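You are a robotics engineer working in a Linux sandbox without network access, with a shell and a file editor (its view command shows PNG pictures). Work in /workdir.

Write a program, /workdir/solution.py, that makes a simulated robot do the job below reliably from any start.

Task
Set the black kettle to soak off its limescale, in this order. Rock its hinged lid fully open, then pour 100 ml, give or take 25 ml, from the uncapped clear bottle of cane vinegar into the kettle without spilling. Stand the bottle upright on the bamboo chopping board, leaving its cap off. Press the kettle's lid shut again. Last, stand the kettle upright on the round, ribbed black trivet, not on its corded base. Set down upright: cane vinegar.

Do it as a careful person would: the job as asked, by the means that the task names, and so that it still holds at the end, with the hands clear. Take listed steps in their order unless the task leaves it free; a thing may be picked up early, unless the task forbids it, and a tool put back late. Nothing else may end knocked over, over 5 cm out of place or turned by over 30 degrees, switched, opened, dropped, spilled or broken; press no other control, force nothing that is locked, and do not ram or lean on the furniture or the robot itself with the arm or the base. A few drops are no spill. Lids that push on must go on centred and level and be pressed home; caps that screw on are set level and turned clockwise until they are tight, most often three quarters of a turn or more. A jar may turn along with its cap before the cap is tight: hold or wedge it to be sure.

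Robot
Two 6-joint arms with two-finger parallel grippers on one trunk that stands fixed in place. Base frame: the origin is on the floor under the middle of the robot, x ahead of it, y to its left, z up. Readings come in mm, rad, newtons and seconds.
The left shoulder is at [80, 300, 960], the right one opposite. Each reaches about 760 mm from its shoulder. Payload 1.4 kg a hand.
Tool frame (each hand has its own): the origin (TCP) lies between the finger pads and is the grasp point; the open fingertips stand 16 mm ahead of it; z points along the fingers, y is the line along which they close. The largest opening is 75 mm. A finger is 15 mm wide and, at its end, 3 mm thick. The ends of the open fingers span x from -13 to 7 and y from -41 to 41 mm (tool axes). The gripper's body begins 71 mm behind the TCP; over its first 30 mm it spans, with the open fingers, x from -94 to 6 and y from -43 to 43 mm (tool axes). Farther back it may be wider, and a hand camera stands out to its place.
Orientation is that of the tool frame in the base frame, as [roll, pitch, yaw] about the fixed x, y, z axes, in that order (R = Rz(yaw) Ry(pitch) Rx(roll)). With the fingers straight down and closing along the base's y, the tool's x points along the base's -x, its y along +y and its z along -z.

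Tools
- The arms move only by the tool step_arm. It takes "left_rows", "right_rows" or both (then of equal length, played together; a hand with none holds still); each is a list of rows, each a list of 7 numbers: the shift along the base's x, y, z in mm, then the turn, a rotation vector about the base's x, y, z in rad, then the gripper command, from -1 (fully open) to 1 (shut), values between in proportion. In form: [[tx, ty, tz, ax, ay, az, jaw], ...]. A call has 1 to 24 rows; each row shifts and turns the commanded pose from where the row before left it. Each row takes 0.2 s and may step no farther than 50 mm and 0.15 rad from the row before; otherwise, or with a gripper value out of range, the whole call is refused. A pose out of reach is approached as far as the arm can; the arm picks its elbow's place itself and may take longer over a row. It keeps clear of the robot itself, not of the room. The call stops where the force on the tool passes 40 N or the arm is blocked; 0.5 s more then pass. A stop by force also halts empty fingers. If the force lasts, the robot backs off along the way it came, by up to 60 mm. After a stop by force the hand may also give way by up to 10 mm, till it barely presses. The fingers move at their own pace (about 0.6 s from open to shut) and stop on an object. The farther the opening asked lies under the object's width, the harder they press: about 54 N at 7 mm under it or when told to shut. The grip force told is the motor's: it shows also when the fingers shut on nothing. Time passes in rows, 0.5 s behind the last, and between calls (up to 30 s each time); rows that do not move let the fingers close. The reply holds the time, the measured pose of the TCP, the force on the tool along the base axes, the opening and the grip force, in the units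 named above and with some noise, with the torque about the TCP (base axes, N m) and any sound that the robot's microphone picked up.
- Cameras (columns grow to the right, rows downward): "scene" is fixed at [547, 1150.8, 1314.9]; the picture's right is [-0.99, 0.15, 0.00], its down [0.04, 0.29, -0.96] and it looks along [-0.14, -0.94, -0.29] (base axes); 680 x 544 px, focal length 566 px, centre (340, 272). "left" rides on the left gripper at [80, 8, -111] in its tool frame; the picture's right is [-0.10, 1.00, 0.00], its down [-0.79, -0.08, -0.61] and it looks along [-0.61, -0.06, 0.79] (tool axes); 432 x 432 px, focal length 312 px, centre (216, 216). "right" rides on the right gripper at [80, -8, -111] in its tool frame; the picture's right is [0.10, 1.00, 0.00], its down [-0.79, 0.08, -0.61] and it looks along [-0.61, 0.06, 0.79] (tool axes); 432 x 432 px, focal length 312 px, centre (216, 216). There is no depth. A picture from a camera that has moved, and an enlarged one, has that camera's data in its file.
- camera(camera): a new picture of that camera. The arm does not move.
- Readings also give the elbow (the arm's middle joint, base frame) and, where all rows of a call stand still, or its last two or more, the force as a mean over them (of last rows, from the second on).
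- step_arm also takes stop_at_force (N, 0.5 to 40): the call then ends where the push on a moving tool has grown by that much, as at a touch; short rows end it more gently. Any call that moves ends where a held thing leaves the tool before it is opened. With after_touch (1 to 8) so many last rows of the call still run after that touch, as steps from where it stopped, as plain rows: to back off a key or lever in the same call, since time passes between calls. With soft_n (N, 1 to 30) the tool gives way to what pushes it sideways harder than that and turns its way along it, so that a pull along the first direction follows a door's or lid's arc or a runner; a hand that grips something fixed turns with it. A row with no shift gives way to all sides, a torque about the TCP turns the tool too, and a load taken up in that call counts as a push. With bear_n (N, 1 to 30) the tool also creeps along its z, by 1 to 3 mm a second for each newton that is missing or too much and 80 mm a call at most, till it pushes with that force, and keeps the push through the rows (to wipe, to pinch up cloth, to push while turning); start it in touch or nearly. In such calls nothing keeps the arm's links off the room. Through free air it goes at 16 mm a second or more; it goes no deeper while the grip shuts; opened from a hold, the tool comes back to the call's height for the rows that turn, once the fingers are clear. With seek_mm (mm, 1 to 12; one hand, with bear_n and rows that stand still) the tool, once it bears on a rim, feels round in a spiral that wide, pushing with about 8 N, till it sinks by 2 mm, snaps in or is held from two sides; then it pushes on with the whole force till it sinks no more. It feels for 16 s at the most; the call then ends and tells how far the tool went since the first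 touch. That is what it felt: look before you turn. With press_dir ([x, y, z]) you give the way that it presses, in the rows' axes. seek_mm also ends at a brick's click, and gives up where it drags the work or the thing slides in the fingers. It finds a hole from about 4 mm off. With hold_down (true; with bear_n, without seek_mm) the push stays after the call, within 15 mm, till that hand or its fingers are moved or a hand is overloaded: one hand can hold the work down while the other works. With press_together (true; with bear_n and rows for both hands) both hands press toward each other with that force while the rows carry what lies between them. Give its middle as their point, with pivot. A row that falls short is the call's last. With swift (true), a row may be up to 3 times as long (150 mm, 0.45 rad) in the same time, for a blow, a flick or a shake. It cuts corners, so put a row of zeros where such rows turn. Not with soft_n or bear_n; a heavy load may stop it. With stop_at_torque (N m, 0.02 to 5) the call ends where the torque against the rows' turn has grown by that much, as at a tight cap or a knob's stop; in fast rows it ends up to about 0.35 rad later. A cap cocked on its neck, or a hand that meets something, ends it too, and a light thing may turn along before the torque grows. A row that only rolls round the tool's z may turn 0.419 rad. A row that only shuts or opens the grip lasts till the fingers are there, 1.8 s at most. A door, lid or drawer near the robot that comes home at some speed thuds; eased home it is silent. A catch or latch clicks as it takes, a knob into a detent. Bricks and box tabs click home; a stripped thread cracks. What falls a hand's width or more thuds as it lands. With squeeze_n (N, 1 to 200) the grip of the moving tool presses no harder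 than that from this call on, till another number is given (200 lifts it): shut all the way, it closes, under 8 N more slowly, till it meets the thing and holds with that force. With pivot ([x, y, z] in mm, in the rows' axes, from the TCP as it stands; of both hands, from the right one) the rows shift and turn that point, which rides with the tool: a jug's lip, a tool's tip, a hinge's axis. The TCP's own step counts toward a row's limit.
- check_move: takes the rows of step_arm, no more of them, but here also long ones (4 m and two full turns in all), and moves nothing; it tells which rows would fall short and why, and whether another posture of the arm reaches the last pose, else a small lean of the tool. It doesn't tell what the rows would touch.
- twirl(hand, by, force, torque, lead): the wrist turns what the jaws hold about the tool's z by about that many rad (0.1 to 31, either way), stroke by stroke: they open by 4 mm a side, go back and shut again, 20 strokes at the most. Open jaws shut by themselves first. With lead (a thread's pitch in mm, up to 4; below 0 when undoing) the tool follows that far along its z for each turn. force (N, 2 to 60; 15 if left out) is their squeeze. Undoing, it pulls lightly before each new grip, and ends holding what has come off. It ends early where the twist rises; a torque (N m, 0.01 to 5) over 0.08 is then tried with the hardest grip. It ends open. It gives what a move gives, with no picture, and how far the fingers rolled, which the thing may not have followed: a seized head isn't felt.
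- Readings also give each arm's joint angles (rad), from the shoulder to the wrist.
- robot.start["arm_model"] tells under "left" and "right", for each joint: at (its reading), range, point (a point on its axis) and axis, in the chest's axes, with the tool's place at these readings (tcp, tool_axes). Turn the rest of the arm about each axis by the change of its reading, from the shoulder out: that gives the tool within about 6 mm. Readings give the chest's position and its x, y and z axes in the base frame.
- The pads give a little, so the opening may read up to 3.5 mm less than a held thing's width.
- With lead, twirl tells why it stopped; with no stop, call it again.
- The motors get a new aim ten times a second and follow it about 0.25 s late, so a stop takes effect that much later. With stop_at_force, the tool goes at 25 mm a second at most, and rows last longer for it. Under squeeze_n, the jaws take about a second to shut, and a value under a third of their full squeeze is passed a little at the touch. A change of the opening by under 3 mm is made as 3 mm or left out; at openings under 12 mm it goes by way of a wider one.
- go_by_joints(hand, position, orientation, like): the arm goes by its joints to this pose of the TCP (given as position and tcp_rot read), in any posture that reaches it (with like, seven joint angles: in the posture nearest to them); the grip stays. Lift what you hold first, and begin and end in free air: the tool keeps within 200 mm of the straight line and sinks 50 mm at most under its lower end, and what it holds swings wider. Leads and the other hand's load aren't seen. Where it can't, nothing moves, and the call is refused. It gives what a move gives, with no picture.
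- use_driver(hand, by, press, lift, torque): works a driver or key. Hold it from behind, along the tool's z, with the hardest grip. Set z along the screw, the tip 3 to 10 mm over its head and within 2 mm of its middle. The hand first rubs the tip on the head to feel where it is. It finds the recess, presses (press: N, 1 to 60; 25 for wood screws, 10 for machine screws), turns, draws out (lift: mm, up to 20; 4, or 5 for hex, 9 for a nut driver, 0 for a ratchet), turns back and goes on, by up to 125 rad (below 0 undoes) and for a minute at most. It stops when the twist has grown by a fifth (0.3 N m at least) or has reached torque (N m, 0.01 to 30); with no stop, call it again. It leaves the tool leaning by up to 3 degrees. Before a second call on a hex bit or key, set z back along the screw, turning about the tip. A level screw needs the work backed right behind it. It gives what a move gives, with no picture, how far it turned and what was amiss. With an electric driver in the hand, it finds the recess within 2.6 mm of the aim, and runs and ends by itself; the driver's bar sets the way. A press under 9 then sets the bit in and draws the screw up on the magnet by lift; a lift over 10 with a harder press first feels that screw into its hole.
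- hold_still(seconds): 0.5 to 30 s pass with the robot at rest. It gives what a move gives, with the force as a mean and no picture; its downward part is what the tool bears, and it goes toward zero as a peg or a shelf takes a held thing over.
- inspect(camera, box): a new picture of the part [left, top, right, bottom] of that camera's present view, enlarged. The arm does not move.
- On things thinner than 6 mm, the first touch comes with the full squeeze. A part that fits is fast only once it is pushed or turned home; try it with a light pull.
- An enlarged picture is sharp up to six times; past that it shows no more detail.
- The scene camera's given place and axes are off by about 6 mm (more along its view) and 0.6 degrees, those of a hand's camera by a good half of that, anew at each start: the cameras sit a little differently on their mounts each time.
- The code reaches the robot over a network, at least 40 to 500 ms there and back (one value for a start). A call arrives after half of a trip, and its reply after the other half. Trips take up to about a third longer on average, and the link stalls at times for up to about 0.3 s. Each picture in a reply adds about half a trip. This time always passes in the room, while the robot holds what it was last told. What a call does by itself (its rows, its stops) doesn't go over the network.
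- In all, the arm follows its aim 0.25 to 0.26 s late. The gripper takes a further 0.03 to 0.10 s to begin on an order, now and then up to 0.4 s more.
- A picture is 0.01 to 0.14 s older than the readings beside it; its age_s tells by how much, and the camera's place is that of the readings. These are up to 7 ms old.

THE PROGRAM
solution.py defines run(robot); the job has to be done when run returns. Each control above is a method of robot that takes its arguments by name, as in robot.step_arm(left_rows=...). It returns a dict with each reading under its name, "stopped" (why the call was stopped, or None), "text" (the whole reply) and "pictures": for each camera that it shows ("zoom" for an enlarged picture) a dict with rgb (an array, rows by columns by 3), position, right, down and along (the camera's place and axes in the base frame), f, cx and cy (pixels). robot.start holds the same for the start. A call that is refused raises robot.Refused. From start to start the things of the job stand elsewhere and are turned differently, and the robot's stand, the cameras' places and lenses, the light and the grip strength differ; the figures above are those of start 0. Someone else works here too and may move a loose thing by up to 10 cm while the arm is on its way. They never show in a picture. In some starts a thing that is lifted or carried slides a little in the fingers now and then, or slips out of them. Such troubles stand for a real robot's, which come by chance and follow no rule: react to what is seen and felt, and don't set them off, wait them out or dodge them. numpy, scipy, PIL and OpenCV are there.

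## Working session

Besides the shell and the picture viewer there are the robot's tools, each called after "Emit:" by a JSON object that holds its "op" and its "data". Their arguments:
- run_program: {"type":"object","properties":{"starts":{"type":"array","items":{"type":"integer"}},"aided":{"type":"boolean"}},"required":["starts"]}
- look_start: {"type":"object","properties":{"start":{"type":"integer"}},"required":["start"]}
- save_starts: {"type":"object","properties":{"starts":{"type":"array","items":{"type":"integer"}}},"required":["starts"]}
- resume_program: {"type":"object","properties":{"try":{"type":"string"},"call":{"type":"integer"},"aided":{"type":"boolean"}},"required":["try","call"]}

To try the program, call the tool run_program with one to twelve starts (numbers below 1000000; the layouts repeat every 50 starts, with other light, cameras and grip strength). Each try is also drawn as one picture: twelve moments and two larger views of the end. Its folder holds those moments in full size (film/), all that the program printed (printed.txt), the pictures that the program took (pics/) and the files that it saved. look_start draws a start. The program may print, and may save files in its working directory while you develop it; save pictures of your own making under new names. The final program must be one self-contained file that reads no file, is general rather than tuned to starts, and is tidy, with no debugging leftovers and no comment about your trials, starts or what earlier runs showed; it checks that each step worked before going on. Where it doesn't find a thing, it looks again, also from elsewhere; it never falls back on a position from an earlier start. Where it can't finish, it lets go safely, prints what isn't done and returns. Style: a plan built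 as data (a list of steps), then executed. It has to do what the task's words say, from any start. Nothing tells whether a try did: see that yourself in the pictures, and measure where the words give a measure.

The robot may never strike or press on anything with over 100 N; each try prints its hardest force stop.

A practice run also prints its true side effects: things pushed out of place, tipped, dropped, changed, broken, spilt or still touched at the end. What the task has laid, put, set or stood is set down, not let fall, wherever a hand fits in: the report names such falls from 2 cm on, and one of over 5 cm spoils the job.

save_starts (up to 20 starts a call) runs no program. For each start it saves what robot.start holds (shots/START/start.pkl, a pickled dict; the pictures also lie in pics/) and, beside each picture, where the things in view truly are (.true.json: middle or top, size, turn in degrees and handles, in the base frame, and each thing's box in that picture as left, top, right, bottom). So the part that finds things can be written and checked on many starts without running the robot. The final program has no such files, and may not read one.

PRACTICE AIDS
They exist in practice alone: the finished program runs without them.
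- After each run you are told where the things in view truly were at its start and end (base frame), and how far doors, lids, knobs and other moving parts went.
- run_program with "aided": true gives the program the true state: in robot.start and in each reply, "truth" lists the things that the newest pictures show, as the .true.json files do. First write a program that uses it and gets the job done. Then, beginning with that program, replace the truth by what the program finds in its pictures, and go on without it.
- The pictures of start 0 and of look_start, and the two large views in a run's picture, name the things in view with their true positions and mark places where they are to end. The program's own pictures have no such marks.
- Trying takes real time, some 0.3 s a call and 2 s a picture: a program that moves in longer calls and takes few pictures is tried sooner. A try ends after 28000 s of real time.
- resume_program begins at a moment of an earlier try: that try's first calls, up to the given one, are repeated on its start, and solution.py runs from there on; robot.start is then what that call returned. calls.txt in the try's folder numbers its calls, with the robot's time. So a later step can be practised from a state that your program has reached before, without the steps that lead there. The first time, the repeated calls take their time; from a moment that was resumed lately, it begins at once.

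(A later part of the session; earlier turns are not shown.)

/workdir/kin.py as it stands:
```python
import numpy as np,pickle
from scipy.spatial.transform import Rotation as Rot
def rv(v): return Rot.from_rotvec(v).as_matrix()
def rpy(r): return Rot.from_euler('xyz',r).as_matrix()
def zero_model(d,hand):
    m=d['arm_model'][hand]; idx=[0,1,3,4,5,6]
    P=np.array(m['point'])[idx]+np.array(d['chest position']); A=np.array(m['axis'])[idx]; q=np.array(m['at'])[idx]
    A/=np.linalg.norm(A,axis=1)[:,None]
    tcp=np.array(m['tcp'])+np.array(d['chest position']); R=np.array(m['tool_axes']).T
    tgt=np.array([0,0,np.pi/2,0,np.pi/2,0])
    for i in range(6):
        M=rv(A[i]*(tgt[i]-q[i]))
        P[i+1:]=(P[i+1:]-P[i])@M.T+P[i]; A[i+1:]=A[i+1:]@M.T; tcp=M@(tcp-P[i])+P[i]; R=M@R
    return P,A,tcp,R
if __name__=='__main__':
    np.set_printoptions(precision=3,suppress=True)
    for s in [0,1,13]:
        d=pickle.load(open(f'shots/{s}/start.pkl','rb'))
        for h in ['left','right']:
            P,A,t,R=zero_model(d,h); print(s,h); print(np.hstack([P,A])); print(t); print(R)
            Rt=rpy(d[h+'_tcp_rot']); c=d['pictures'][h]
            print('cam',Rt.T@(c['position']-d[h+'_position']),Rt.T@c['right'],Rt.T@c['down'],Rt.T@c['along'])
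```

Emit:
{"op": "run_program", "data": {"starts": [1], "aided": true}}

```text
start 1: the program ran to its end; ended at 353 s after 221 calls; force stops 0; side effects: kettle is still touched; picture: runs/022_start1/film.png
truly, at the start (base frame, mm): kettle lid middle [520.0, -240.0, 1099.0], turned to -0.0 degrees (shut 0.0, open 82.0); cane vinegar bottle middle [666.0, 137.0, 1001.0], turned 17.0 degrees; kettle middle [535.0, -216.0, 998.0], turned 60.0 degrees; chopping board top [610.0, 470.0, 918.0], turned -90.0 degrees; trivet top [503.0, 23.0, 918.0], turned -1.0 degrees; bottle cap middle [550.0, 190.0, 909.0], turned -90.0 degrees; mug middle [530.0, -460.0, 947.0], turned -150.0 degrees; spotted baking dish middle [550.0, 500.0, 939.0], turned -105.0 degrees; kettle switch middle [630.0, -243.0, 922.0], turned to -0.0 degrees (shut 0.0, open 14.0); trivet middle [503.0, 23.0, 909.0], turned -1.0 degrees; browned chicken drumstick middle [580.0, 464.0, 947.0], turned -90.0 degrees; browned chicken thigh middle [534.0, 540.0, 946.0], turned -90.0 degrees; bamboo chopping board middle [615.0, 469.0, 914.0], turned -92.0 degrees; crockery cupboard door middle [455.0, 287.0, 510.0], turned to 0.0 degrees (shut 0.0, open 94.0)
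truly, at the end (base frame, mm): kettle lid middle [532.0, -183.0, 1105.0], turned to -0.0 degrees (shut 0.0, open 82.0); cane vinegar bottle middle [656.0, 329.0, 1019.0], turned 33.0 degrees; kettle middle [533.0, -214.0, 1005.0], turned -68.0 degrees; chopping board top [610.0, 470.0, 918.0], turned -90.0 degrees; mug middle [530.0, -460.0, 947.0], turned -150.0 degrees; kettle base middle [799.0, -387.0, 911.0], turned 180.0 degrees; red onion middle [804.0, -80.0, 934.0], turned -92.0 degrees; trivet middle [503.0, 23.0, 909.0], turned -1.0 degrees; lime middle [787.0, -33.0, 930.0], turned -92.0 degrees; copper wire basket middle [843.0, -44.0, 950.0], turned -90.0 degrees; red onion middle [876.0, -76.0, 936.0], turned -90.0 degrees; white deep plate middle [843.0, -44.0, 918.0], turned -90.0 degrees; lime middle [809.0, 5.0, 929.0], turned -92.0 degrees; red onion middle [876.0, -11.0, 933.0], turned -90.0 degrees
truly, parts that move: kettle lid turns from 0 (shut) to 82 (open) degrees: -0 at the start, -0 to 82 on the way, -0 at the end; kettle switch turns from 0 (shut) to 14 (open) degrees: -0 at the start, -0 to -0 on the way, 0 at the end; crockery cupboard door turns from 0 (shut) to 94 (open) degrees: 0 at the start, 0 to 0 on the way, 0 at the end
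ook 184 bottle share 0.81 x [ 0.1  0.4 -0.1 -0.2  0.1 -0.2 -1.1 -0.3 -0.   0. ] err [10. -1.] tilt 0
MARK 185 t 300.5 bottle_to_board
   look 187 kettle share 0.71 x [-0.3 -0.3 -0.1 -0.4  0.3  0.5 -0.3  0.4  0.4  0.6] err [-2. -6.] tilt 0 yaw -2 lid 82/81.8
   look 189 kettle share 0.72 x [ 0.  -0.6 -0.7 -0.3  1.   0.1 -0.  -0.4 -1.4 -0.3] err [-6. -1.] tilt 0 yaw 2 lid 83/81.8
   look 192 kettle share 0.78 x [-0.4  0.2  0.   0.1  0.1  0.2  0.1  0.5 -0.3  0. ] err [-6. -4.] tilt 0 yaw -1 lid 82/81.8
   195 pinch t 316.1 p [ 534. -295. 1176.] off [0.2 0.8 0.7] [ 0.1 -0.1 -0.1] lag 5 gap 22.9 ofs [ 0.3  1.2 -1.6  2.8 -1.1 -0. ]
      kettle err [-5. -2.] tilt 0 yaw -1 lid 82/81.9 bottle err [ 3. -3.] tilt 0
  heard 197 ['heard: click']
   look 203 kettle share 0.72 x [ 0.4  0.3  0.6  0.7 -0.9 -1.7  0.5  0.1  0.2 -0.1] err [-7. -5.] tilt 0 yaw 2 lid 0/-0.0
MARK 203 t 327.6 shut_lid
   look 205 kettle share 0.67 x [ 0.  -0.7  0.6 -0.6 -0.3 -0.1  0.   0.5 -0.1  0.3] err [-4. -5.] tilt 0 yaw 2 lid -1/-0.0
   look 209 kettle share 0.97 x [-0.1 -0.1 -0.4 -0.1  0.7  0.9 -0.1 -0.3 -0.4 -0.1] err [-4.  1.] tilt 0 yaw 1 lid -0/-0.0
   look 214 kettle share 0.99 x [-0.4  0.2 -0.2  0.1 -0.1  0.3 -0.   0.5 -0.1  0. ] err [-5. -1.] tilt 0 yaw 1 lid -0/-0.0
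   219 pinch t 347.9 p [ 559. -335. 1036.] off [ 2.5  0.4 -0.1] [-0.3 -0.5  0.5] lag 10 gap 22.9 ofs [ 0.3  1.1 -1.1  2.5 -1.5 -0.5]
      kettle err [-13.   1.] tilt 0 yaw -8 lid -0/-0.0 bottle err [ 3. -3.] tilt 0
  !! 221 stopped in row 17 (right hand): the arm was blocked; the commanded pose is now the measured one
Traceback (most recent call last):
  File "solution.py", line 1295, in run
    try: main(d, j)
         ~~~~^^^^^^
  File "solution.py", line 1300, in main
    getattr(j,step)(); d.mark(step)
    ~~~~~~~~~~~~~~~^^
  File "solution.py", line 1207, in kettle_to_trivet
    arm.send([arm.order_for(grip, s) for s in np.linspace(0.1, 1, 10)]
    ~~~~~~~~^^^^^^^^^^^^^^^^^^^^^^^^^^^^^^^^^^^^^^^^^^^^^^^^^^^^^^^^^^
  File "solution.py", line 404, in send
    raise Trouble(f"the {self.hand} arm stopped: {reply['stopped'] or 'out of reach'}")
<run_path>.Trouble: the right arm stopped: stopped in row 17 (right hand): the arm was blocked; the commanded pose is now the measured one
```

```bash
cd /workdir && ls && wc -l src/*.py && cat mk.sh && cat m1.py && ls runs | tail -5
```

```text
b1.py
bl.py
cmd.py
e1.py
e10.py
e11.py
e12.py
e2.py
e3.py
e4.py
e5.py
e6.py
e7.py
e8.py
e9.py
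f1.py
f2.py
kc.py
kin.py
kref.py
kshape.py
lg.py
m1.py
mk.sh
mont.py
off.py
pics
r1.py
res.py
runs
sheet.py
shots
solution.py
src
start0
t1.py
t2.py
t3.py
t4.py
tab.py
v
w1.py
  176 src/arm.py
   69 src/dev.py
   54 src/dev2.py
   72 src/dev3.py
   76 src/dev4.py
  215 src/eyes.py
  405 src/job.py
   46 src/kettle.py
   81 src/kin.py
  148 src/things.py
  196 src/vis.py
 1538 total
#!/bin/bash
cat src/kin.py src/vis.py src/arm.py src/things.py src/eyes.py src/job.py src/dev4.py "$@" > solution.py
def main(d,j):
    for step in ('get_ready','survey','turn_kettle','open_lid','weigh_empty_hand','bottle_to_trivet','pour','bottle_to_board','shut_lid','kettle_to_trivet'):
        getattr(j,step)(); d.mark(step)
021_start19
021_start4
021_start7
021_start8
022_start1
```

```bash
cd /workdir && cat src/job.py
```

```text
# ---------------------------------------------------------------- the job

REST = {"left": frame(aim(70, 46), (125, 478, 1200)), "right": frame(aim(0, 46), (250, -300, 1200))}
CLUTTER = 100.0
NECK, BELLY, HANDLE_GRIP = 178.0, 100.0, np.array([123.0, 0, 140])
BOTTLE_WEIGHT, KETTLE_WEIGHT = 2.6, 11.8
NEWTONS_PER_ML, WANTED_ML = 0.0098, 100.0
# The weight (N) of bottle and vinegar that stays behind at each tilt (degrees).
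TILTS = np.array([72.0, 77, 81, 85, 88, 90, 93, 96])
WEIGHTS = np.array([3.9, 3.5, 3.0, 2.35, 1.85, 1.52, 1.15, 0.95])


def ranked(*choices):
    """All combinations of some lists of choices, those from the fronts of the lists first."""
    combinations = sorted(itertools.product(*map(enumerate, choices)), key=lambda c: sum(rank for rank, _ in c))
    return [[value for _, value in combination] for combination in combinations]


def choose(arm, path_of, options, posts, least, fingers=True):
    """The first path that the arm can follow at some distance from the posts."""
    for option in options:
        path = path_of(*option)
        if all(arm.room(pose) > 0.03 for pose in path) and all(arm.clear(pose, posts, fingers) > least for pose in path):
            return path
    raise Trouble(f"the {arm.hand} arm has no clear way")


def grip_at(point, yaw, pitch, depth=0.0):
    rot = aim(yaw, pitch)
    return frame(rot, point + depth * rot[:, 2])


def riding(pose, start, end):
    """Where a pose goes that is fixed to something which moves from start to end."""
    return end @ np.linalg.inv(start) @ pose


class Job:
    def __init__(self, link):
        self.link, self.scene = link, SceneCamera(link)
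        self.left, self.right = Arm(link, "left"), Arm(link, "right")
        self.eyes = {arm: HandCamera(link, arm) for arm in (self.left, self.right)}
        self.kettle, self.trivet, self.bottle = Kettle(), Trivet(), Bottle()
        self.things = [self.kettle, self.trivet, self.bottle]
        self.scale, self.tare, self.full, self.remaining, self.tilt_error = None, None, None, None, 0.0

    # ---- getting about and looking

    def posts(self, clutter=25.0, without=None):
        return np.vstack([counter_post(clutter)] + [t.posts() for t in self.things if t.pose is not None and t is not without])

    def rest(self, arm):
        if apart(arm.goal, REST[arm.hand])[0] > 40:
            arm.travel(REST[arm.hand], self.posts(CLUTTER))

    def get_ready(self):
        first_shots = self.link.state["pictures"]
        for arm, eye in self.eyes.items():
            arm.follow([shifted(arm.goal, X * min(0.0, 245 - arm.goal[0, 3]))])
            arm.travel(frame(aim(0, 46), (250, BASE[arm.hand][1], 1200)), self.posts(0))
            eye.calibrate([first_shots[arm.hand], eye.shoot()])
            self.rest(arm)

    def survey(self):
        """Make sure of every thing's place, searching the whole work area for those that are not where they were."""
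        wide, sights = None, []
        for thing in self.things:
            picture = self.scene.confirm(thing) if thing.pose is not None else None
            if picture is None:
                wide = wide or self.scene.wide()
                picture = self.scene.find(thing, wide)
                if picture is None:
                    raise Trouble(f"the {thing.name} is not to be seen")
                thing.slack = 40.0
                self.scene.calibrate(sights + [(picture, thing)])
            sights.append((picture, thing))
        self.link.note("survey", sights)

    def view(self, arm, thing, distance, elevation):
        """Look at the whole of a thing with a hand's camera."""
        target = thing.place() + thing.middle * Z

        def path_of(aside, lower, farther):
            yaw, down = arm.radial(target) + aside, elevation - lower
            eye = target - (distance + farther) * aim(yaw, down)[:, 2]
            return [frame(aim(yaw, down + 38), eye) @ frame(position=-self.eyes[arm].mount[:3, 3])]

        options = ranked((0, 10, -10, 20, -20), (0, 6, -6, 12, -12, 18), (0, 30, -30, 60, 90, 130))
        arm.travel(choose(arm, path_of, options, self.posts(60), 30)[0], self.posts(CLUTTER))
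        self.eyes[arm].look(thing, 12.0, 0.15)

    def reach(self, arm, thing, grip, stops):
        """Bring the open fingers to a grip, looking at the thing from each stop (distance back, rise) on the way."""
        held = np.linalg.inv(thing.pose) @ grip
        for k, stop in enumerate(stops):
            pose = drawn_back(thing.pose @ held, *stop)
            if k:
                arm.follow([pose], 15)
            else:
                arm.travel(pose, self.posts(CLUTTER))
            arm.settle(2.0 if k else 5.0)
            self.eyes[arm].look(thing, 4.0 if k else 7.0, 0.03)
        arm.follow([thing.pose @ held], 10)
        arm.settle(1.2)

    def pinch(self, arm, squeeze, least, most):
        gap = arm.grip(1, squeeze_n=squeeze)
        self.link.note("pinch", arm)
        if not least < gap < most:
            raise Trouble(f"the {arm.hand} fingers closed to {gap:.0f} mm")

    def let_go(self, arm, back, rise):
        arm.weight = 0.0
        arm.grip(-1)
        arm.goal, arm.trim = arm.pose(), np.zeros(6)
        arm.follow([drawn_back(arm.goal, 0.4 * back, rise), drawn_back(arm.goal, back, rise)], 15)

    # ---- the kettle and its lid

    def kettle_errand(self):
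        """The turn and the shift that would put the kettle's handle on the side away from the trivet, a short way from it."""
        away = self.kettle.place() - self.trivet.place()
        shift = away * (225 / np.linalg.norm(away) - 1)
        return wrap(np.radians(self.right.radial(self.kettle.place() + shift) - 90) - self.kettle.yaw()), shift

    def turn_kettle(self):
        """Turn the kettle on its foot, by the knob of its shut lid, till the right hand can work lid and handle."""
        arm, kettle = self.right, self.kettle
        self.view(arm, kettle, 340, 25)
        for _ in range(6):
            angle, shift = self.kettle_errand()
            if abs(angle) < 0.2:
                return
            stroke = angle / np.ceil(abs(angle) / 1.35)
            shift *= min(1.0, 30 * abs(stroke) / np.linalg.norm(shift))

            def path_of(pitch, aside, share):
                knob = carry(kettle.pose, KNOB)
                grip = grip_at(knob, arm.radial(knob) - np.degrees(share * stroke) / 2 + aside, pitch, -5)
                steps = [np.r_[shift[:2], 1.05 * stroke] * share * t for t in np.linspace(0, 1, 13)]
                path = [riding(grip, kettle.pose, kettle.moved(step)) for step in steps]
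                return [drawn_back(grip, 80, 25), *path, drawn_back(path[-1], 60, 25)]

            options = [[*option, share] for share in (1, 0.7, 0.45)
                       for option in ranked((34, 38, 42, 30, 46), (0, 8, -8, 16, -16, 24, -24))]
            _, grip, *path, _ = choose(arm, path_of, options, self.fixed_posts(), 8, fingers=False)
            planned = kettle.pose
            self.reach(arm, kettle, grip, [(80, 25), (12, 8)])
            self.pinch(arm, 200, 17, 28)
            arm.follow([riding(pose, planned, kettle.pose) for pose in path], 8, 0.06)
            kettle.pose = kettle.pose @ np.linalg.inv(planned) @ riding(planned, grip, between(path[-2], path[-1], 0.3))
            self.let_go(arm, 60, 25)
            self.eyes[arm].look(kettle, 10.0, 0.15)
        raise Trouble("the kettle does not turn")

    def fixed_posts(self):
        return self.posts()

    def swing_lid(self, angle):
        """Take the lid by its knob and lead it round its hinge."""
        arm, kettle = self.right, self.kettle
        back = kettle.pose @ lid_frame(kettle.lid)

        def path_of(pitch, aside):
            grip = grip_at(KNOB, 90 + aside, pitch, -4)
            count = int(abs(angle - kettle.lid) / 0.07) + 2
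            path = [kettle.pose @ lid_frame(a) @ grip for a in np.linspace(kettle.lid, angle, count)]
            return [drawn_back(path[0], 80, 25), *path, drawn_back(path[-1], 70, 10)]

        shut = self.kettle.lid
        kettle.lid = 0.0
        posts = self.posts()
        kettle.lid = shut
        _, grip, *path, _ = choose(arm, path_of, ranked((30, 34, 26, 38, 42), (0, 8, -8, 16, -16, 24, -24)), posts, 5, fingers=False)
        planned = kettle.pose
        self.reach(arm, kettle, grip, [(80, 25), (12, 8)] if angle > 0.5 else [(80, 10), (15, 0)])
        self.pinch(arm, 25, 8, 28)
        arm.follow([riding(pose, planned, kettle.pose) for pose in path], 8, 0.07)

    def read_lid(self):
        """See from the right hand how far the lid stands open."""
        kettle, eye = self.kettle, self.eyes[self.right]
        guesses = [(0, 0, 0, lid - kettle.lid) for lid in np.linspace(0, LID_OPEN, 15)]
        picture = self.scene.close_up(kettle)
        eye.look(kettle, 6.0, 0.05, 0.1)
        return kettle.lid

    def open_lid(self):
        self.swing_lid(LID_OPEN + 0.07)
        self.kettle.lid = LID_OPEN
        self.let_go(self.right, 70, 10)
        if self.read_lid() < LID_OPEN - 0.1:
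            raise Trouble("the lid is not fully open")

    def shut_lid(self):
        arm = self.right
        self.view(arm, self.kettle, 360, 20)
        self.swing_lid(0.0)
        self.kettle.lid = 0.0
        down = arm.goal
        arm.follow([shifted(down, -35 * Z)], 8)
        arm.follow([down], 15)
        self.let_go(arm, 70, 25)
        if self.read_lid() > 0.06:
            raise Trouble("the lid is not shut")

    # ---- the bottle

    def lift(self, arm, thing, weight, height):
        """Take up a gripped thing's weight and raise it."""
        arm.weight, arm.centre = weight, carry(np.linalg.inv(arm.goal), thing.place() + 0.5 * thing.middle * Z)
        arm.send([arm.order_for(arm.goal, share) for share in (0.25, 0.5, 0.75, 1)], 10, 0.04)
        gap = arm.reading("finger_gap")
        for rise in (20, height - 20):
            arm.follow([shifted(arm.goal, rise * Z)], 8)
            if abs(arm.reading("finger_gap") - gap) > 5:
                raise Trouble(f"the {thing.name} slipped from the fingers")
        arm.settle(4.0, 2)

    def set_down(self, arm, pose):
        """Lower what is held from above a pose till its weight rests on what is under it."""
        arm.follow([shifted(pose, 14 * Z)], 10)
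        arm.settle(3.0)
        path = arm.line([shifted(pose, -10 * Z)], 3.0)
        arm.goal = pose
        arm.send([arm.order_for(p, 1 - (k + 1) / len(path)) for k, p in enumerate(path)], 10, 0.04)
        self.link.note("down", arm)
        if arm.pose()[2, 3] - pose[2, 3] > 25:
            raise Trouble("something is in the way")

    def carry_bottle(self, target):
        """With the left hand, take the bottle by its neck and stand it at a place."""
        arm, bottle = self.left, self.bottle
        self.view(arm, bottle, 290, 15)
        neck, level = bottle.place() + NECK * Z, COUNTER + LEDGE + 24

        def path_of(pitch, aside):
            grip = grip_at(neck, arm.radial(neck) + aside, pitch)
            end = grip_at(target + NECK * Z, arm.radial(target) + aside, pitch)
            high = [shifted(pose, Z * (level + NECK - pose[2, 3])) for pose in (grip, end)]
            return [drawn_back(grip, 90, 15), grip, high[0], between(*high, 0.5), high[1], end, drawn_back(end, 90, 15)]

        options = ranked((12, 8, 16, 4, 20, 0, 25, -4, 30, -8), (0, 10, -10, 20, -20))
        _, grip, raised, _, over, end, _ = choose(arm, path_of, options, self.posts(20, bottle), 15)
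        self.reach(arm, bottle, grip, [(90, 15), (30, 0)])
        self.pinch(arm, 30, 20, 32)
        self.lift(arm, bottle, self.remaining or BOTTLE_WEIGHT, raised[2, 3] - grip[2, 3])
        arm.follow([over], 18)
        self.set_down(arm, end)
        bottle.pose = frame(position=(*arm.pose()[:2, 3], target[2]))
        self.let_go(arm, 90, 15)
        self.eyes[arm].look(bottle, 6.0)
        self.rest(arm)

    def bottle_to_trivet(self):
        self.rest(self.right)
        self.carry_bottle(self.trivet.place() + LEDGE * Z)

    def bottle_to_board(self):
        spot = self.scene.free_spot(self.trivet.place())
        if spot is None:
            raise Trouble("no free place on the board is to be seen")
        self.carry_bottle(spot)

    # ---- pouring

    def belly_grip(self, foot):
        arm = self.right

        def path_of(pitch, aside):
            grip = grip_at(foot + BELLY * Z, arm.radial(foot) + aside, pitch, 2)
            return [drawn_back(grip, 100, 15), grip, shifted(grip, 90 * Z)]

        return choose(arm, path_of, ranked((16, 19, 22, 25, 28), (0, -8, 8, -16, 16, -24, 24)), self.posts(18, self.bottle), 15)[1]

    def weigh(self, pairs):
        """The load on the right hand (N, but for a constant), from how far its soft joints give.
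        Coming to the same place from above and from below cancels their friction."""
        arm = self.right
        arm.follow([self.scale], 20)
        arm.trim = np.zeros(6)
        order, dither, gives = arm.order_for(self.scale), np.array([0, 0.03, 0.03, 0.06, 0, 0]), []
        forces = []
        for side in [-1] + [1, -1] * pairs:
            arm.send([order + side * share * dither for share in (0.6, 1, 0.75, 0.5, 0.25, 0, 0)], 49, 0.148)
            gives.append(arm.joints() - order)
            forces.append(arm.reading("force")[2])
        per_newton = sag("right", joints_of_pose("right", self.scale), 1.0, np.zeros(3))
        self.link.note("weigh", np.array(gives[1:]), per_newton, forces[1:])
        trust = STIFFNESS * per_newton * (0, 1, 1, 1, 0, 0)
        return np.mean(gives[1:], 0) @ trust / (per_newton @ trust)

    def weigh_empty_hand(self):
        arm = self.right
        self.view(arm, self.trivet, 330, 30)
        self.scale = shifted(self.belly_grip(self.trivet.place() + LEDGE * Z), 60 * Z)
        arm.travel(self.scale, self.posts(CLUTTER))
        self.tare = self.weigh(4)
        self.rest(arm)

    def tip(self, held, tilt):
        """Tip the bottle over the kettle's mouth, let it run till it stops, and right it. Returns the tilt reached."""
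        arm, kettle = self.right, self.kettle
        upright = self.scale @ held

        def pose_at(degrees, yaw):
            a, along = np.radians(degrees), heading(np.radians(yaw))
            rot = turn(along * a) @ turn(Z * (np.radians(yaw) - np.arctan2(*self.scale[1::-1, 2]))) @ upright[:3, :3]
            height = max(60, 67 / np.tan(a) + 29 / np.sin(a) + 28)
            lip = kettle.place() + (RIM + height) * Z - 20 * np.cross(along, Z)
            return frame(rot, lip - rot @ (LIP * Z)) @ np.linalg.inv(held)

        def path_of(aside):
            yaw = np.degrees(kettle.yaw()) + 90 + aside
            poses = [pose_at(a, yaw) for a in (55, 62, 68, tilt - 6, tilt - 3, tilt)]
            middle = between(self.scale, poses[0], 0.4)
            return [shifted(middle, Z * (poses[0][2, 3] - middle[2, 3])), *poses]

        *lead, near, last = choose(arm, path_of, ranked((0, 8, -8, 16, -16, 24, -24)), self.posts(without=self.bottle), 5, fingers=False)
        arm.follow(lead[:4], 20, 0.09)
        arm.settle(3.0)
        arm.follow([lead[4], near], 6, 0.012)

        def short():
            return tilt - np.degrees(np.arccos((arm.pose() @ held)[2, 2]))

        axis = unit(np.cross(Z, (last @ held)[:3, 2]))
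        extra = short() - 3
        arm.follow([nudged(last, np.r_[0, 0, 0, axis * np.radians(extra)])], 4, 0.007)
        self.link.call("hold_still", seconds=7)
        self.link.note("tip", arm, held, tilt, short())
        reached = tilt - short()
        arm.follow(lead[3::-1], 20, 0.07)
        arm.trim = np.zeros(6)
        return reached

    def pour(self):
        arm, bottle = self.right, self.bottle
        self.view(arm, bottle, 290, 15)
        self.reach(arm, bottle, self.belly_grip(bottle.place()), [(100, 15), (50, 0)])
        self.pinch(arm, 28, 50, 61)
        home = arm.goal
        held = np.linalg.inv(arm.pose()) @ bottle.pose
        self.lift(arm, bottle, self.remaining or BOTTLE_WEIGHT, 50)
        if self.full is None:
            self.full = self.remaining = self.weigh(5) - self.tare
        target = self.full - WANTED_ML * NEWTONS_PER_ML
        for attempt in range(7):
            missing = (self.remaining - target) / NEWTONS_PER_ML
            if missing < 10:
                break
            arm.weight = self.remaining
            wish = target + NEWTONS_PER_ML * (25 if missing > 85 else 0.1 * missing)
            reached = self.tip(held, np.interp(-wish, -WEIGHTS, TILTS) + self.tilt_error)
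            arm.weight = wish
            before, self.remaining = self.remaining, self.weigh(4) - self.tare
            self.tilt_error = reached - np.interp(-self.remaining, -WEIGHTS, TILTS)
            self.link.note("poured", self.full, self.remaining, reached, self.tilt_error)
        arm.follow([shifted(home, 40 * Z)], 20)
        self.set_down(arm, home)
        self.let_go(arm, 100, 15)
        self.eyes[arm].look(bottle, 6.0)
        self.rest(arm)

    # ---- the kettle onto the trivet

    def kettle_to_trivet(self):
        arm, kettle = self.right, self.kettle
        self.view(arm, kettle, 340, 25)
        target = self.trivet.place() + LEDGE * Z

        def path_of(pitch, aside, spin):
            grip = kettle.pose @ grip_at(HANDLE_GRIP, 90 + aside, pitch, 8)
            end = nudged(kettle.pose, np.r_[target - kettle.place(), 0, 0, np.radians(spin)])
            down = riding(grip, kettle.pose, end)
            return [drawn_back(grip, 80, 15), grip, shifted(grip, 130 * Z), shifted(down, 130 * Z), down, drawn_back(down, 80, 15)]

        turning = arm.radial(target) - arm.radial(kettle.place())
        options = ranked((28, 32, 24, 36), (0, -6, 6), turning + np.array([-15, 0, -30, 15]))
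        _, grip, _, _, down, _ = choose(arm, path_of, options, self.posts(40, kettle), 15)
        planned = kettle.pose
        arm.grip(-0.4)
        self.reach(arm, kettle, grip, [(80, 15), (40, 5)])
        self.pinch(arm, 200, 15, 30)
        grip = arm.goal
        arm.weight, arm.centre = KETTLE_WEIGHT, carry(np.linalg.inv(grip) @ kettle.pose, (8, 0, 80))
        high = [shifted(grip, 48 * Z), shifted(down, 30 * Z)]
        first = between(*high, 35 / apart(*high)[0])
        arm.send([arm.order_for(grip, s) for s in np.linspace(0.1, 1, 10)]
                 + [arm.order_for(shifted(grip, h * Z)) for h in np.linspace(8, 48, 6)] + [arm.order_for(first)], 49, 0.148)
        arm.goal = first
        self.link.note("carry", arm)
        arm.trim = arm.trim + 0.8 * (joints_of_pose("right", first) - arm.offsets - arm.joints()) * (0, 1, 1, 1, 1, 1)
        across = [arm.order_for(between(first, high[1], t)) for t in np.linspace(0.08, 1, 10)]
        sink = [arm.order_for(shifted(down, h * Z)) for h in (30, 22, 14, 6)]
        rest = [arm.order_for(down, s) for s in (0.92, 0.83, 0.72, 0.6, 0.45, 0.3, 0.15, 0)]
        arm.goal = down
        arm.send(across + sink + rest, 49, 0.148)
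        self.link.note("carry", arm)
        kettle.pose = riding(kettle.pose, grip, down)
        self.let_go(arm, 80, 15)
        self.eyes[arm].look(kettle, 10.0)
        self.rest(arm)
```

```bash
cd /workdir && cat src/arm.py && cat src/kin.py
```

```text
# ---------------------------------------------------------------- moving an arm

STIFFNESS = np.array([80.0, 80.0, 80.0, 10.0, 10.0, 10.0])
SAFE_LOW = np.maximum(LOW + 0.01, [-9, -9, 0.42, -9, -9, -9])
SAFE_HIGH = HIGH - 0.01
FINGER_BALLS = np.array([[-3, 2, 8, 9], [-5, 4, -10, 11], [-14, 6, -35, 16], [-25, 6, -58, 20]], float)
HAND_BALLS = np.array([[-20, 24, -88, 27], [-20, -24, -88, 27], [-68, 24, -88, 27], [-68, -24, -88, 27],
                       [-44, 0, -135, 38], [-44, 0, -170, 42], [40, 0, -115, 18], [80, 0, -116, 28]], float)


class Trouble(Exception):
    """A step did not go as planned."""


def pose_of_joints(hand, q):
    return frame(*forward(hand, q)[::-1])


def joints_of_pose(hand, pose):
    return inverse(hand, pose[:3, 3], pose[:3, :3])[0]


def between(a, b, share):
    rot = turn(share * rotvec(b[:3, :3] @ a[:3, :3].T)) @ a[:3, :3]
    return frame(rot, a[:3, 3] + share * (b[:3, 3] - a[:3, 3]))


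def apart(a, b):
    return np.linalg.norm(b[:3, 3] - a[:3, 3]), np.linalg.norm(rotvec(b[:3, :3] @ a[:3, :3].T))


def shifted(pose, shift):
    return frame(position=shift) @ pose


def drawn_back(pose, distance, rise=0.0):
    return shifted(pose, rise * Z - distance * unit(pose[:3, 2] * (1, 1, 0)))


def sag(hand, q, weight, centre):
    """How far each joint gives under a weight (N) that hangs at a point of the tool frame."""
    points, axes, tcp, rot = chain(hand, q)
    torque = (np.cross(tcp + rot @ centre - points, -weight * Z) * axes).sum(1) / 1000
    return torque / STIFFNESS


def counter_post(height):
    """The counter and what lies on it up to some height, as one very wide post."""
    return [[10300.0, 0.0, COUNTER + height, 10000.0]]


def clearance(hand, q, posts, fingers=True):
    """The least distance between the arm and upright posts (x, y, top, radius)."""
    points, _, tcp, rot = chain(hand, q)
    balls = HAND_BALLS
    if fingers:
        side = FINGER_BALLS + (0, 37.5, 0, 0)
        balls = np.vstack([balls, side, side * (1, -1, 1, 1)])
    forearm = [points[3] + share * (points[2] - points[3]) for share in (0, 0.3, 0.6, 1)]
    centres, radii = np.vstack([tcp + balls[:, :3] @ rot.T, forearm]), np.r_[balls[:, 3], [42] * 4]
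    aside = np.linalg.norm(centres[:, None, :2] - posts[:, :2], axis=2) - posts[:, 3]
    above = centres[:, 2:] - posts[:, 2]
    distance = np.hypot(np.maximum(aside, 0), np.maximum(above, 0)) + np.minimum(np.maximum(aside, above), 0)
    return (distance - radii[:, None]).min()


class Arm:
    """One arm. Poses are true ones: 'offsets' is what the camera has shown the joints' readings to be off by."""

    def __init__(self, link, hand):
        self.link, self.hand = link, hand
        self.offsets, self.trim = np.zeros(6), np.zeros(6)
        self.weight, self.centre = 0.0, np.zeros(3)
        self.jaw, self.order = -1.0, self.read()
        self.goal = self.pose()

    def reading(self, name):
        return self.link.state[f"{self.hand}_{name}"]

    def read(self):
        return frame(Rotation.from_euler("xyz", self.reading("tcp_rot")).as_matrix(), self.reading("position"))

    def joints(self):
        return joints_of_pose(self.hand, self.read())

    def pose(self, change=0.0):
        return pose_of_joints(self.hand, self.joints() + self.offsets + change)

    def correct(self, change):
        self.goal = pose_of_joints(self.hand, joints_of_pose(self.hand, self.goal) + change)
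        self.offsets = self.offsets + change

    def radial(self, point):
        return np.degrees(np.arctan2(*(point - BASE[self.hand])[1::-1]))

    def order_for(self, pose, share=1.0):
        q = joints_of_pose(self.hand, pose) - self.offsets
        return q + self.trim - sag(self.hand, q, share * self.weight, self.centre)

    def room(self, pose):
        """How far the joints stay from their limits at a pose (rad); below 0 it is out of reach."""
        q = joints_of_pose(self.hand, pose)
        if np.linalg.norm(forward(self.hand, q)[0] - pose[:3, 3]) > 0.5:
            return -1.0
        return min((q - self.offsets - SAFE_LOW).min(), (SAFE_HIGH - q + self.offsets).min())

    def clear(self, pose, posts, fingers=True):
        return clearance(self.hand, joints_of_pose(self.hand, pose), posts, fingers)

    def send(self, orders, step=40.0, swing=0.12, **options):
        """Run through joint orders in rows of at most so many mm and rad."""
        poses = [self.order]
        for q in orders:
            start, end = poses[-1], pose_of_joints(self.hand, np.clip(q, SAFE_LOW, SAFE_HIGH))
            length, angle = apart(start, end)
            count = max(1, int(np.ceil(max(length / step, angle / swing))))
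            poses += [between(start, end, (k + 1) / count) for k in range(count)]
        rows = [[*(b - a)[:3, 3].tolist(), *rotvec(b[:3, :3] @ a[:3, :3].T).tolist(), self.jaw]
                for a, b in zip(poses, poses[1:])]
        for first in range(0, len(rows), 24):
            reply = self.link.call("step_arm", **{f"{self.hand}_rows": rows[first:first + 24]}, **options)
            self.order = poses[min(first + 24, len(rows))]
            if reply["stopped"] or "out of reach" in reply["text"]:
                self.order, self.goal, self.trim = self.read(), self.pose(), np.zeros(6)
                raise Trouble(f"the {self.hand} arm stopped: {reply['stopped'] or 'out of reach'}")

    def line(self, poses, step=40.0, swing=0.12):
        """Poses along straight lines from the present goal through the given ones."""
        path = [self.goal]
        for end in poses:
            length, angle = apart(path[-1], end)
            count = max(1, int(np.ceil(max(length / step, angle / swing))))
            path += [between(path[-1], end, (k + 1) / count) for k in range(count)]
        return path[1:]

    def follow(self, poses, step=30.0, swing=0.1, **options):
        path = self.line(poses, step, swing)
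        self.goal = path[-1]
        self.send([self.order_for(pose) for pose in path], min(49.0, 2 * step), min(0.148, 2 * swing), **options)

    def travel(self, pose, posts):
        """Go by the joints, on the shortest of a few routes that keeps clear of the posts."""
        def steps(stops):
            return [a + (b - a) * (k + 1) / count for a, b in zip(stops, stops[1:])
                    for count in [int(np.abs(b - a).max() / 0.08) + 1] for k in range(count)]

        def detours(q):
            return [[], [q - (0, 0.2, 0, 0, 0, 0)], [q - (0, 0.45, 0, 0, 0, 0)], [np.r_[q[0], -0.45, 1.3, 1.4, 0, 0]]]

        start, end = joints_of_pose(self.hand, self.goal), joints_of_pose(self.hand, pose)
        routes = sorted((steps([start, *a, *b, end]) for a in detours(start) for b in detours(end)), key=len)
        ends = [clearance(self.hand, q, posts) - 4 for q in (start, end)]

        def spare(route):
            wanted = [min(35, ends[0] + 3 * k, ends[1] + 3 * (len(route) - 1 - k)) for k in range(len(route))]
            return min(clearance(self.hand, q, posts) - least for q, least in zip(route, wanted))

        route = next((route for route in routes if spare(route) >= 0), None) or max(routes, key=spare)
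        self.goal, self.trim = pose, np.zeros(6)
        self.send([q - self.offsets for q in route], 49.0, 0.148)

    def settle(self, within=1.5, tries=3):
        """Take up what the soft joints are short of the goal."""
        for _ in range(tries):
            length, angle = apart(self.pose(), self.goal)
            if length < within and angle < within / 120:
                break
            self.trim = self.trim + 0.9 * (joints_of_pose(self.hand, self.goal) - self.offsets - self.joints())
            self.send([self.order_for(self.goal)], 12.0, 0.05)

    def grip(self, jaw, **options):
        self.jaw = float(jaw)
        self.link.call("step_arm", **{f"{self.hand}_rows": [[0.0] * 6 + [self.jaw]]}, **options)
        return self.reading("finger_gap")
import itertools

import numpy as np
import cv2
from scipy.optimize import least_squares
from scipy.spatial.transform import Rotation

X, Y, Z = np.eye(3)
BASE = {"left": np.array([60.0, 300.0, 960.0]), "right": np.array([60.0, -300.0, 960.0])}
UPPER, FORE, FORE_RISE, WRIST, HAND, HAND_OFFSET = 264.0, 245.0, 60.0, 74.0, 166.3, 44.0
LOW = np.array([-2.55, -1.536, 0.035, -1.536, -1.536, -2.059])
HIGH = np.array([2.55, 2.059, 3.054, 1.536, 1.536, 2.059])
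TOOL_AT_REST = np.array([[0.0, 0, 1], [0, 1, 0], [-1, 0, 0]])


def turn(vector):
    return cv2.Rodrigues(np.asarray(vector, float))[0]


def rotvec(matrix):
    return Rotation.from_matrix(matrix).as_rotvec()


def unit(v):
    return np.asarray(v, float) / np.linalg.norm(v)


def heading(angle):
    return np.array([np.cos(angle), np.sin(angle), 0.0])


def wrap(angle):
    return (angle + np.pi) % (2 * np.pi) - np.pi


def aim(yaw, pitch, roll=0.0):
    """Tool axes for fingers that point along a heading, pitched down and rolled (degrees)."""
    yaw, pitch, roll = np.radians([yaw, pitch, roll])
    return turn(Z * yaw) @ turn(Y * pitch) @ turn(X * roll) @ TOOL_AT_REST


def chain(hand, q):
    """Points on the six joint axes, the axes, and the tool's position and axes."""
    r1 = turn(Z * q[0])
    shoulder = BASE[hand] + r1 @ (20 * X)
    r2 = r1 @ turn(Y * q[1])
    elbow = shoulder + r2 @ (UPPER * Z)
    r3 = r2 @ turn(Y * (q[2] - np.pi / 2))
    wrist = elbow + r3 @ (FORE * X + FORE_RISE * Z)
    r4 = r3 @ turn(Y * q[3])
    knuckle = wrist + r4 @ (WRIST * X)
    r5 = r4 @ turn(Z * q[4])
    rot = r5 @ turn(X * q[5]) @ TOOL_AT_REST
    tcp = knuckle + rot @ (HAND_OFFSET * X + HAND * Z)
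    points = np.array([BASE[hand], shoulder, elbow, wrist, knuckle, knuckle])
    return points, np.array([Z, r1[:, 1], r1[:, 1], r1[:, 1], r4[:, 2], r5[:, 0]]), tcp, rot


def forward(hand, q):
    return chain(hand, q)[2:]


def inverse(hand, tcp, rot):
    """Joint angles for a tool pose, and the least room that is left to a limit (rad; below 0: out of reach)."""
    knuckle = tcp - rot @ (HAND_OFFSET * X + HAND * Z) - BASE[hand]
    q0 = np.arctan2(knuckle[1], knuckle[0])
    r1 = turn(Z * q0)
    local = r1.T @ rot
    q4 = np.arcsin(np.clip(local[1, 2], -1, 1))
    slope = np.arctan2(-local[2, 2], local[0, 2])
    out = np.hypot(knuckle[0], knuckle[1]) - 20 - WRIST * np.cos(slope)
    up = knuckle[2] + WRIST * np.sin(slope)
    fore, span = np.hypot(FORE, FORE_RISE), np.hypot(out, up)
    bend = np.arccos(np.clip((span ** 2 - UPPER ** 2 - fore ** 2) / (2 * UPPER * fore), -1, 1))
    q1 = np.arctan2(out, up) - np.arctan2(fore * np.sin(bend), UPPER + fore * np.cos(bend))
    q2 = bend + np.arctan2(FORE_RISE, FORE)
    q3 = wrap(slope - (q1 + q2 - np.pi / 2))
    rest = (turn(Y * slope) @ turn(Z * q4)).T @ local @ TOOL_AT_REST.T
    q = np.array([q0, q1, q2, q3, q4, np.arctan2(rest[2, 1], rest[1, 1])])
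    stretch = (UPPER + fore - 6 - span) / 100
    return q, min((q - LOW).min(), (HIGH - q).min(), stretch)
```

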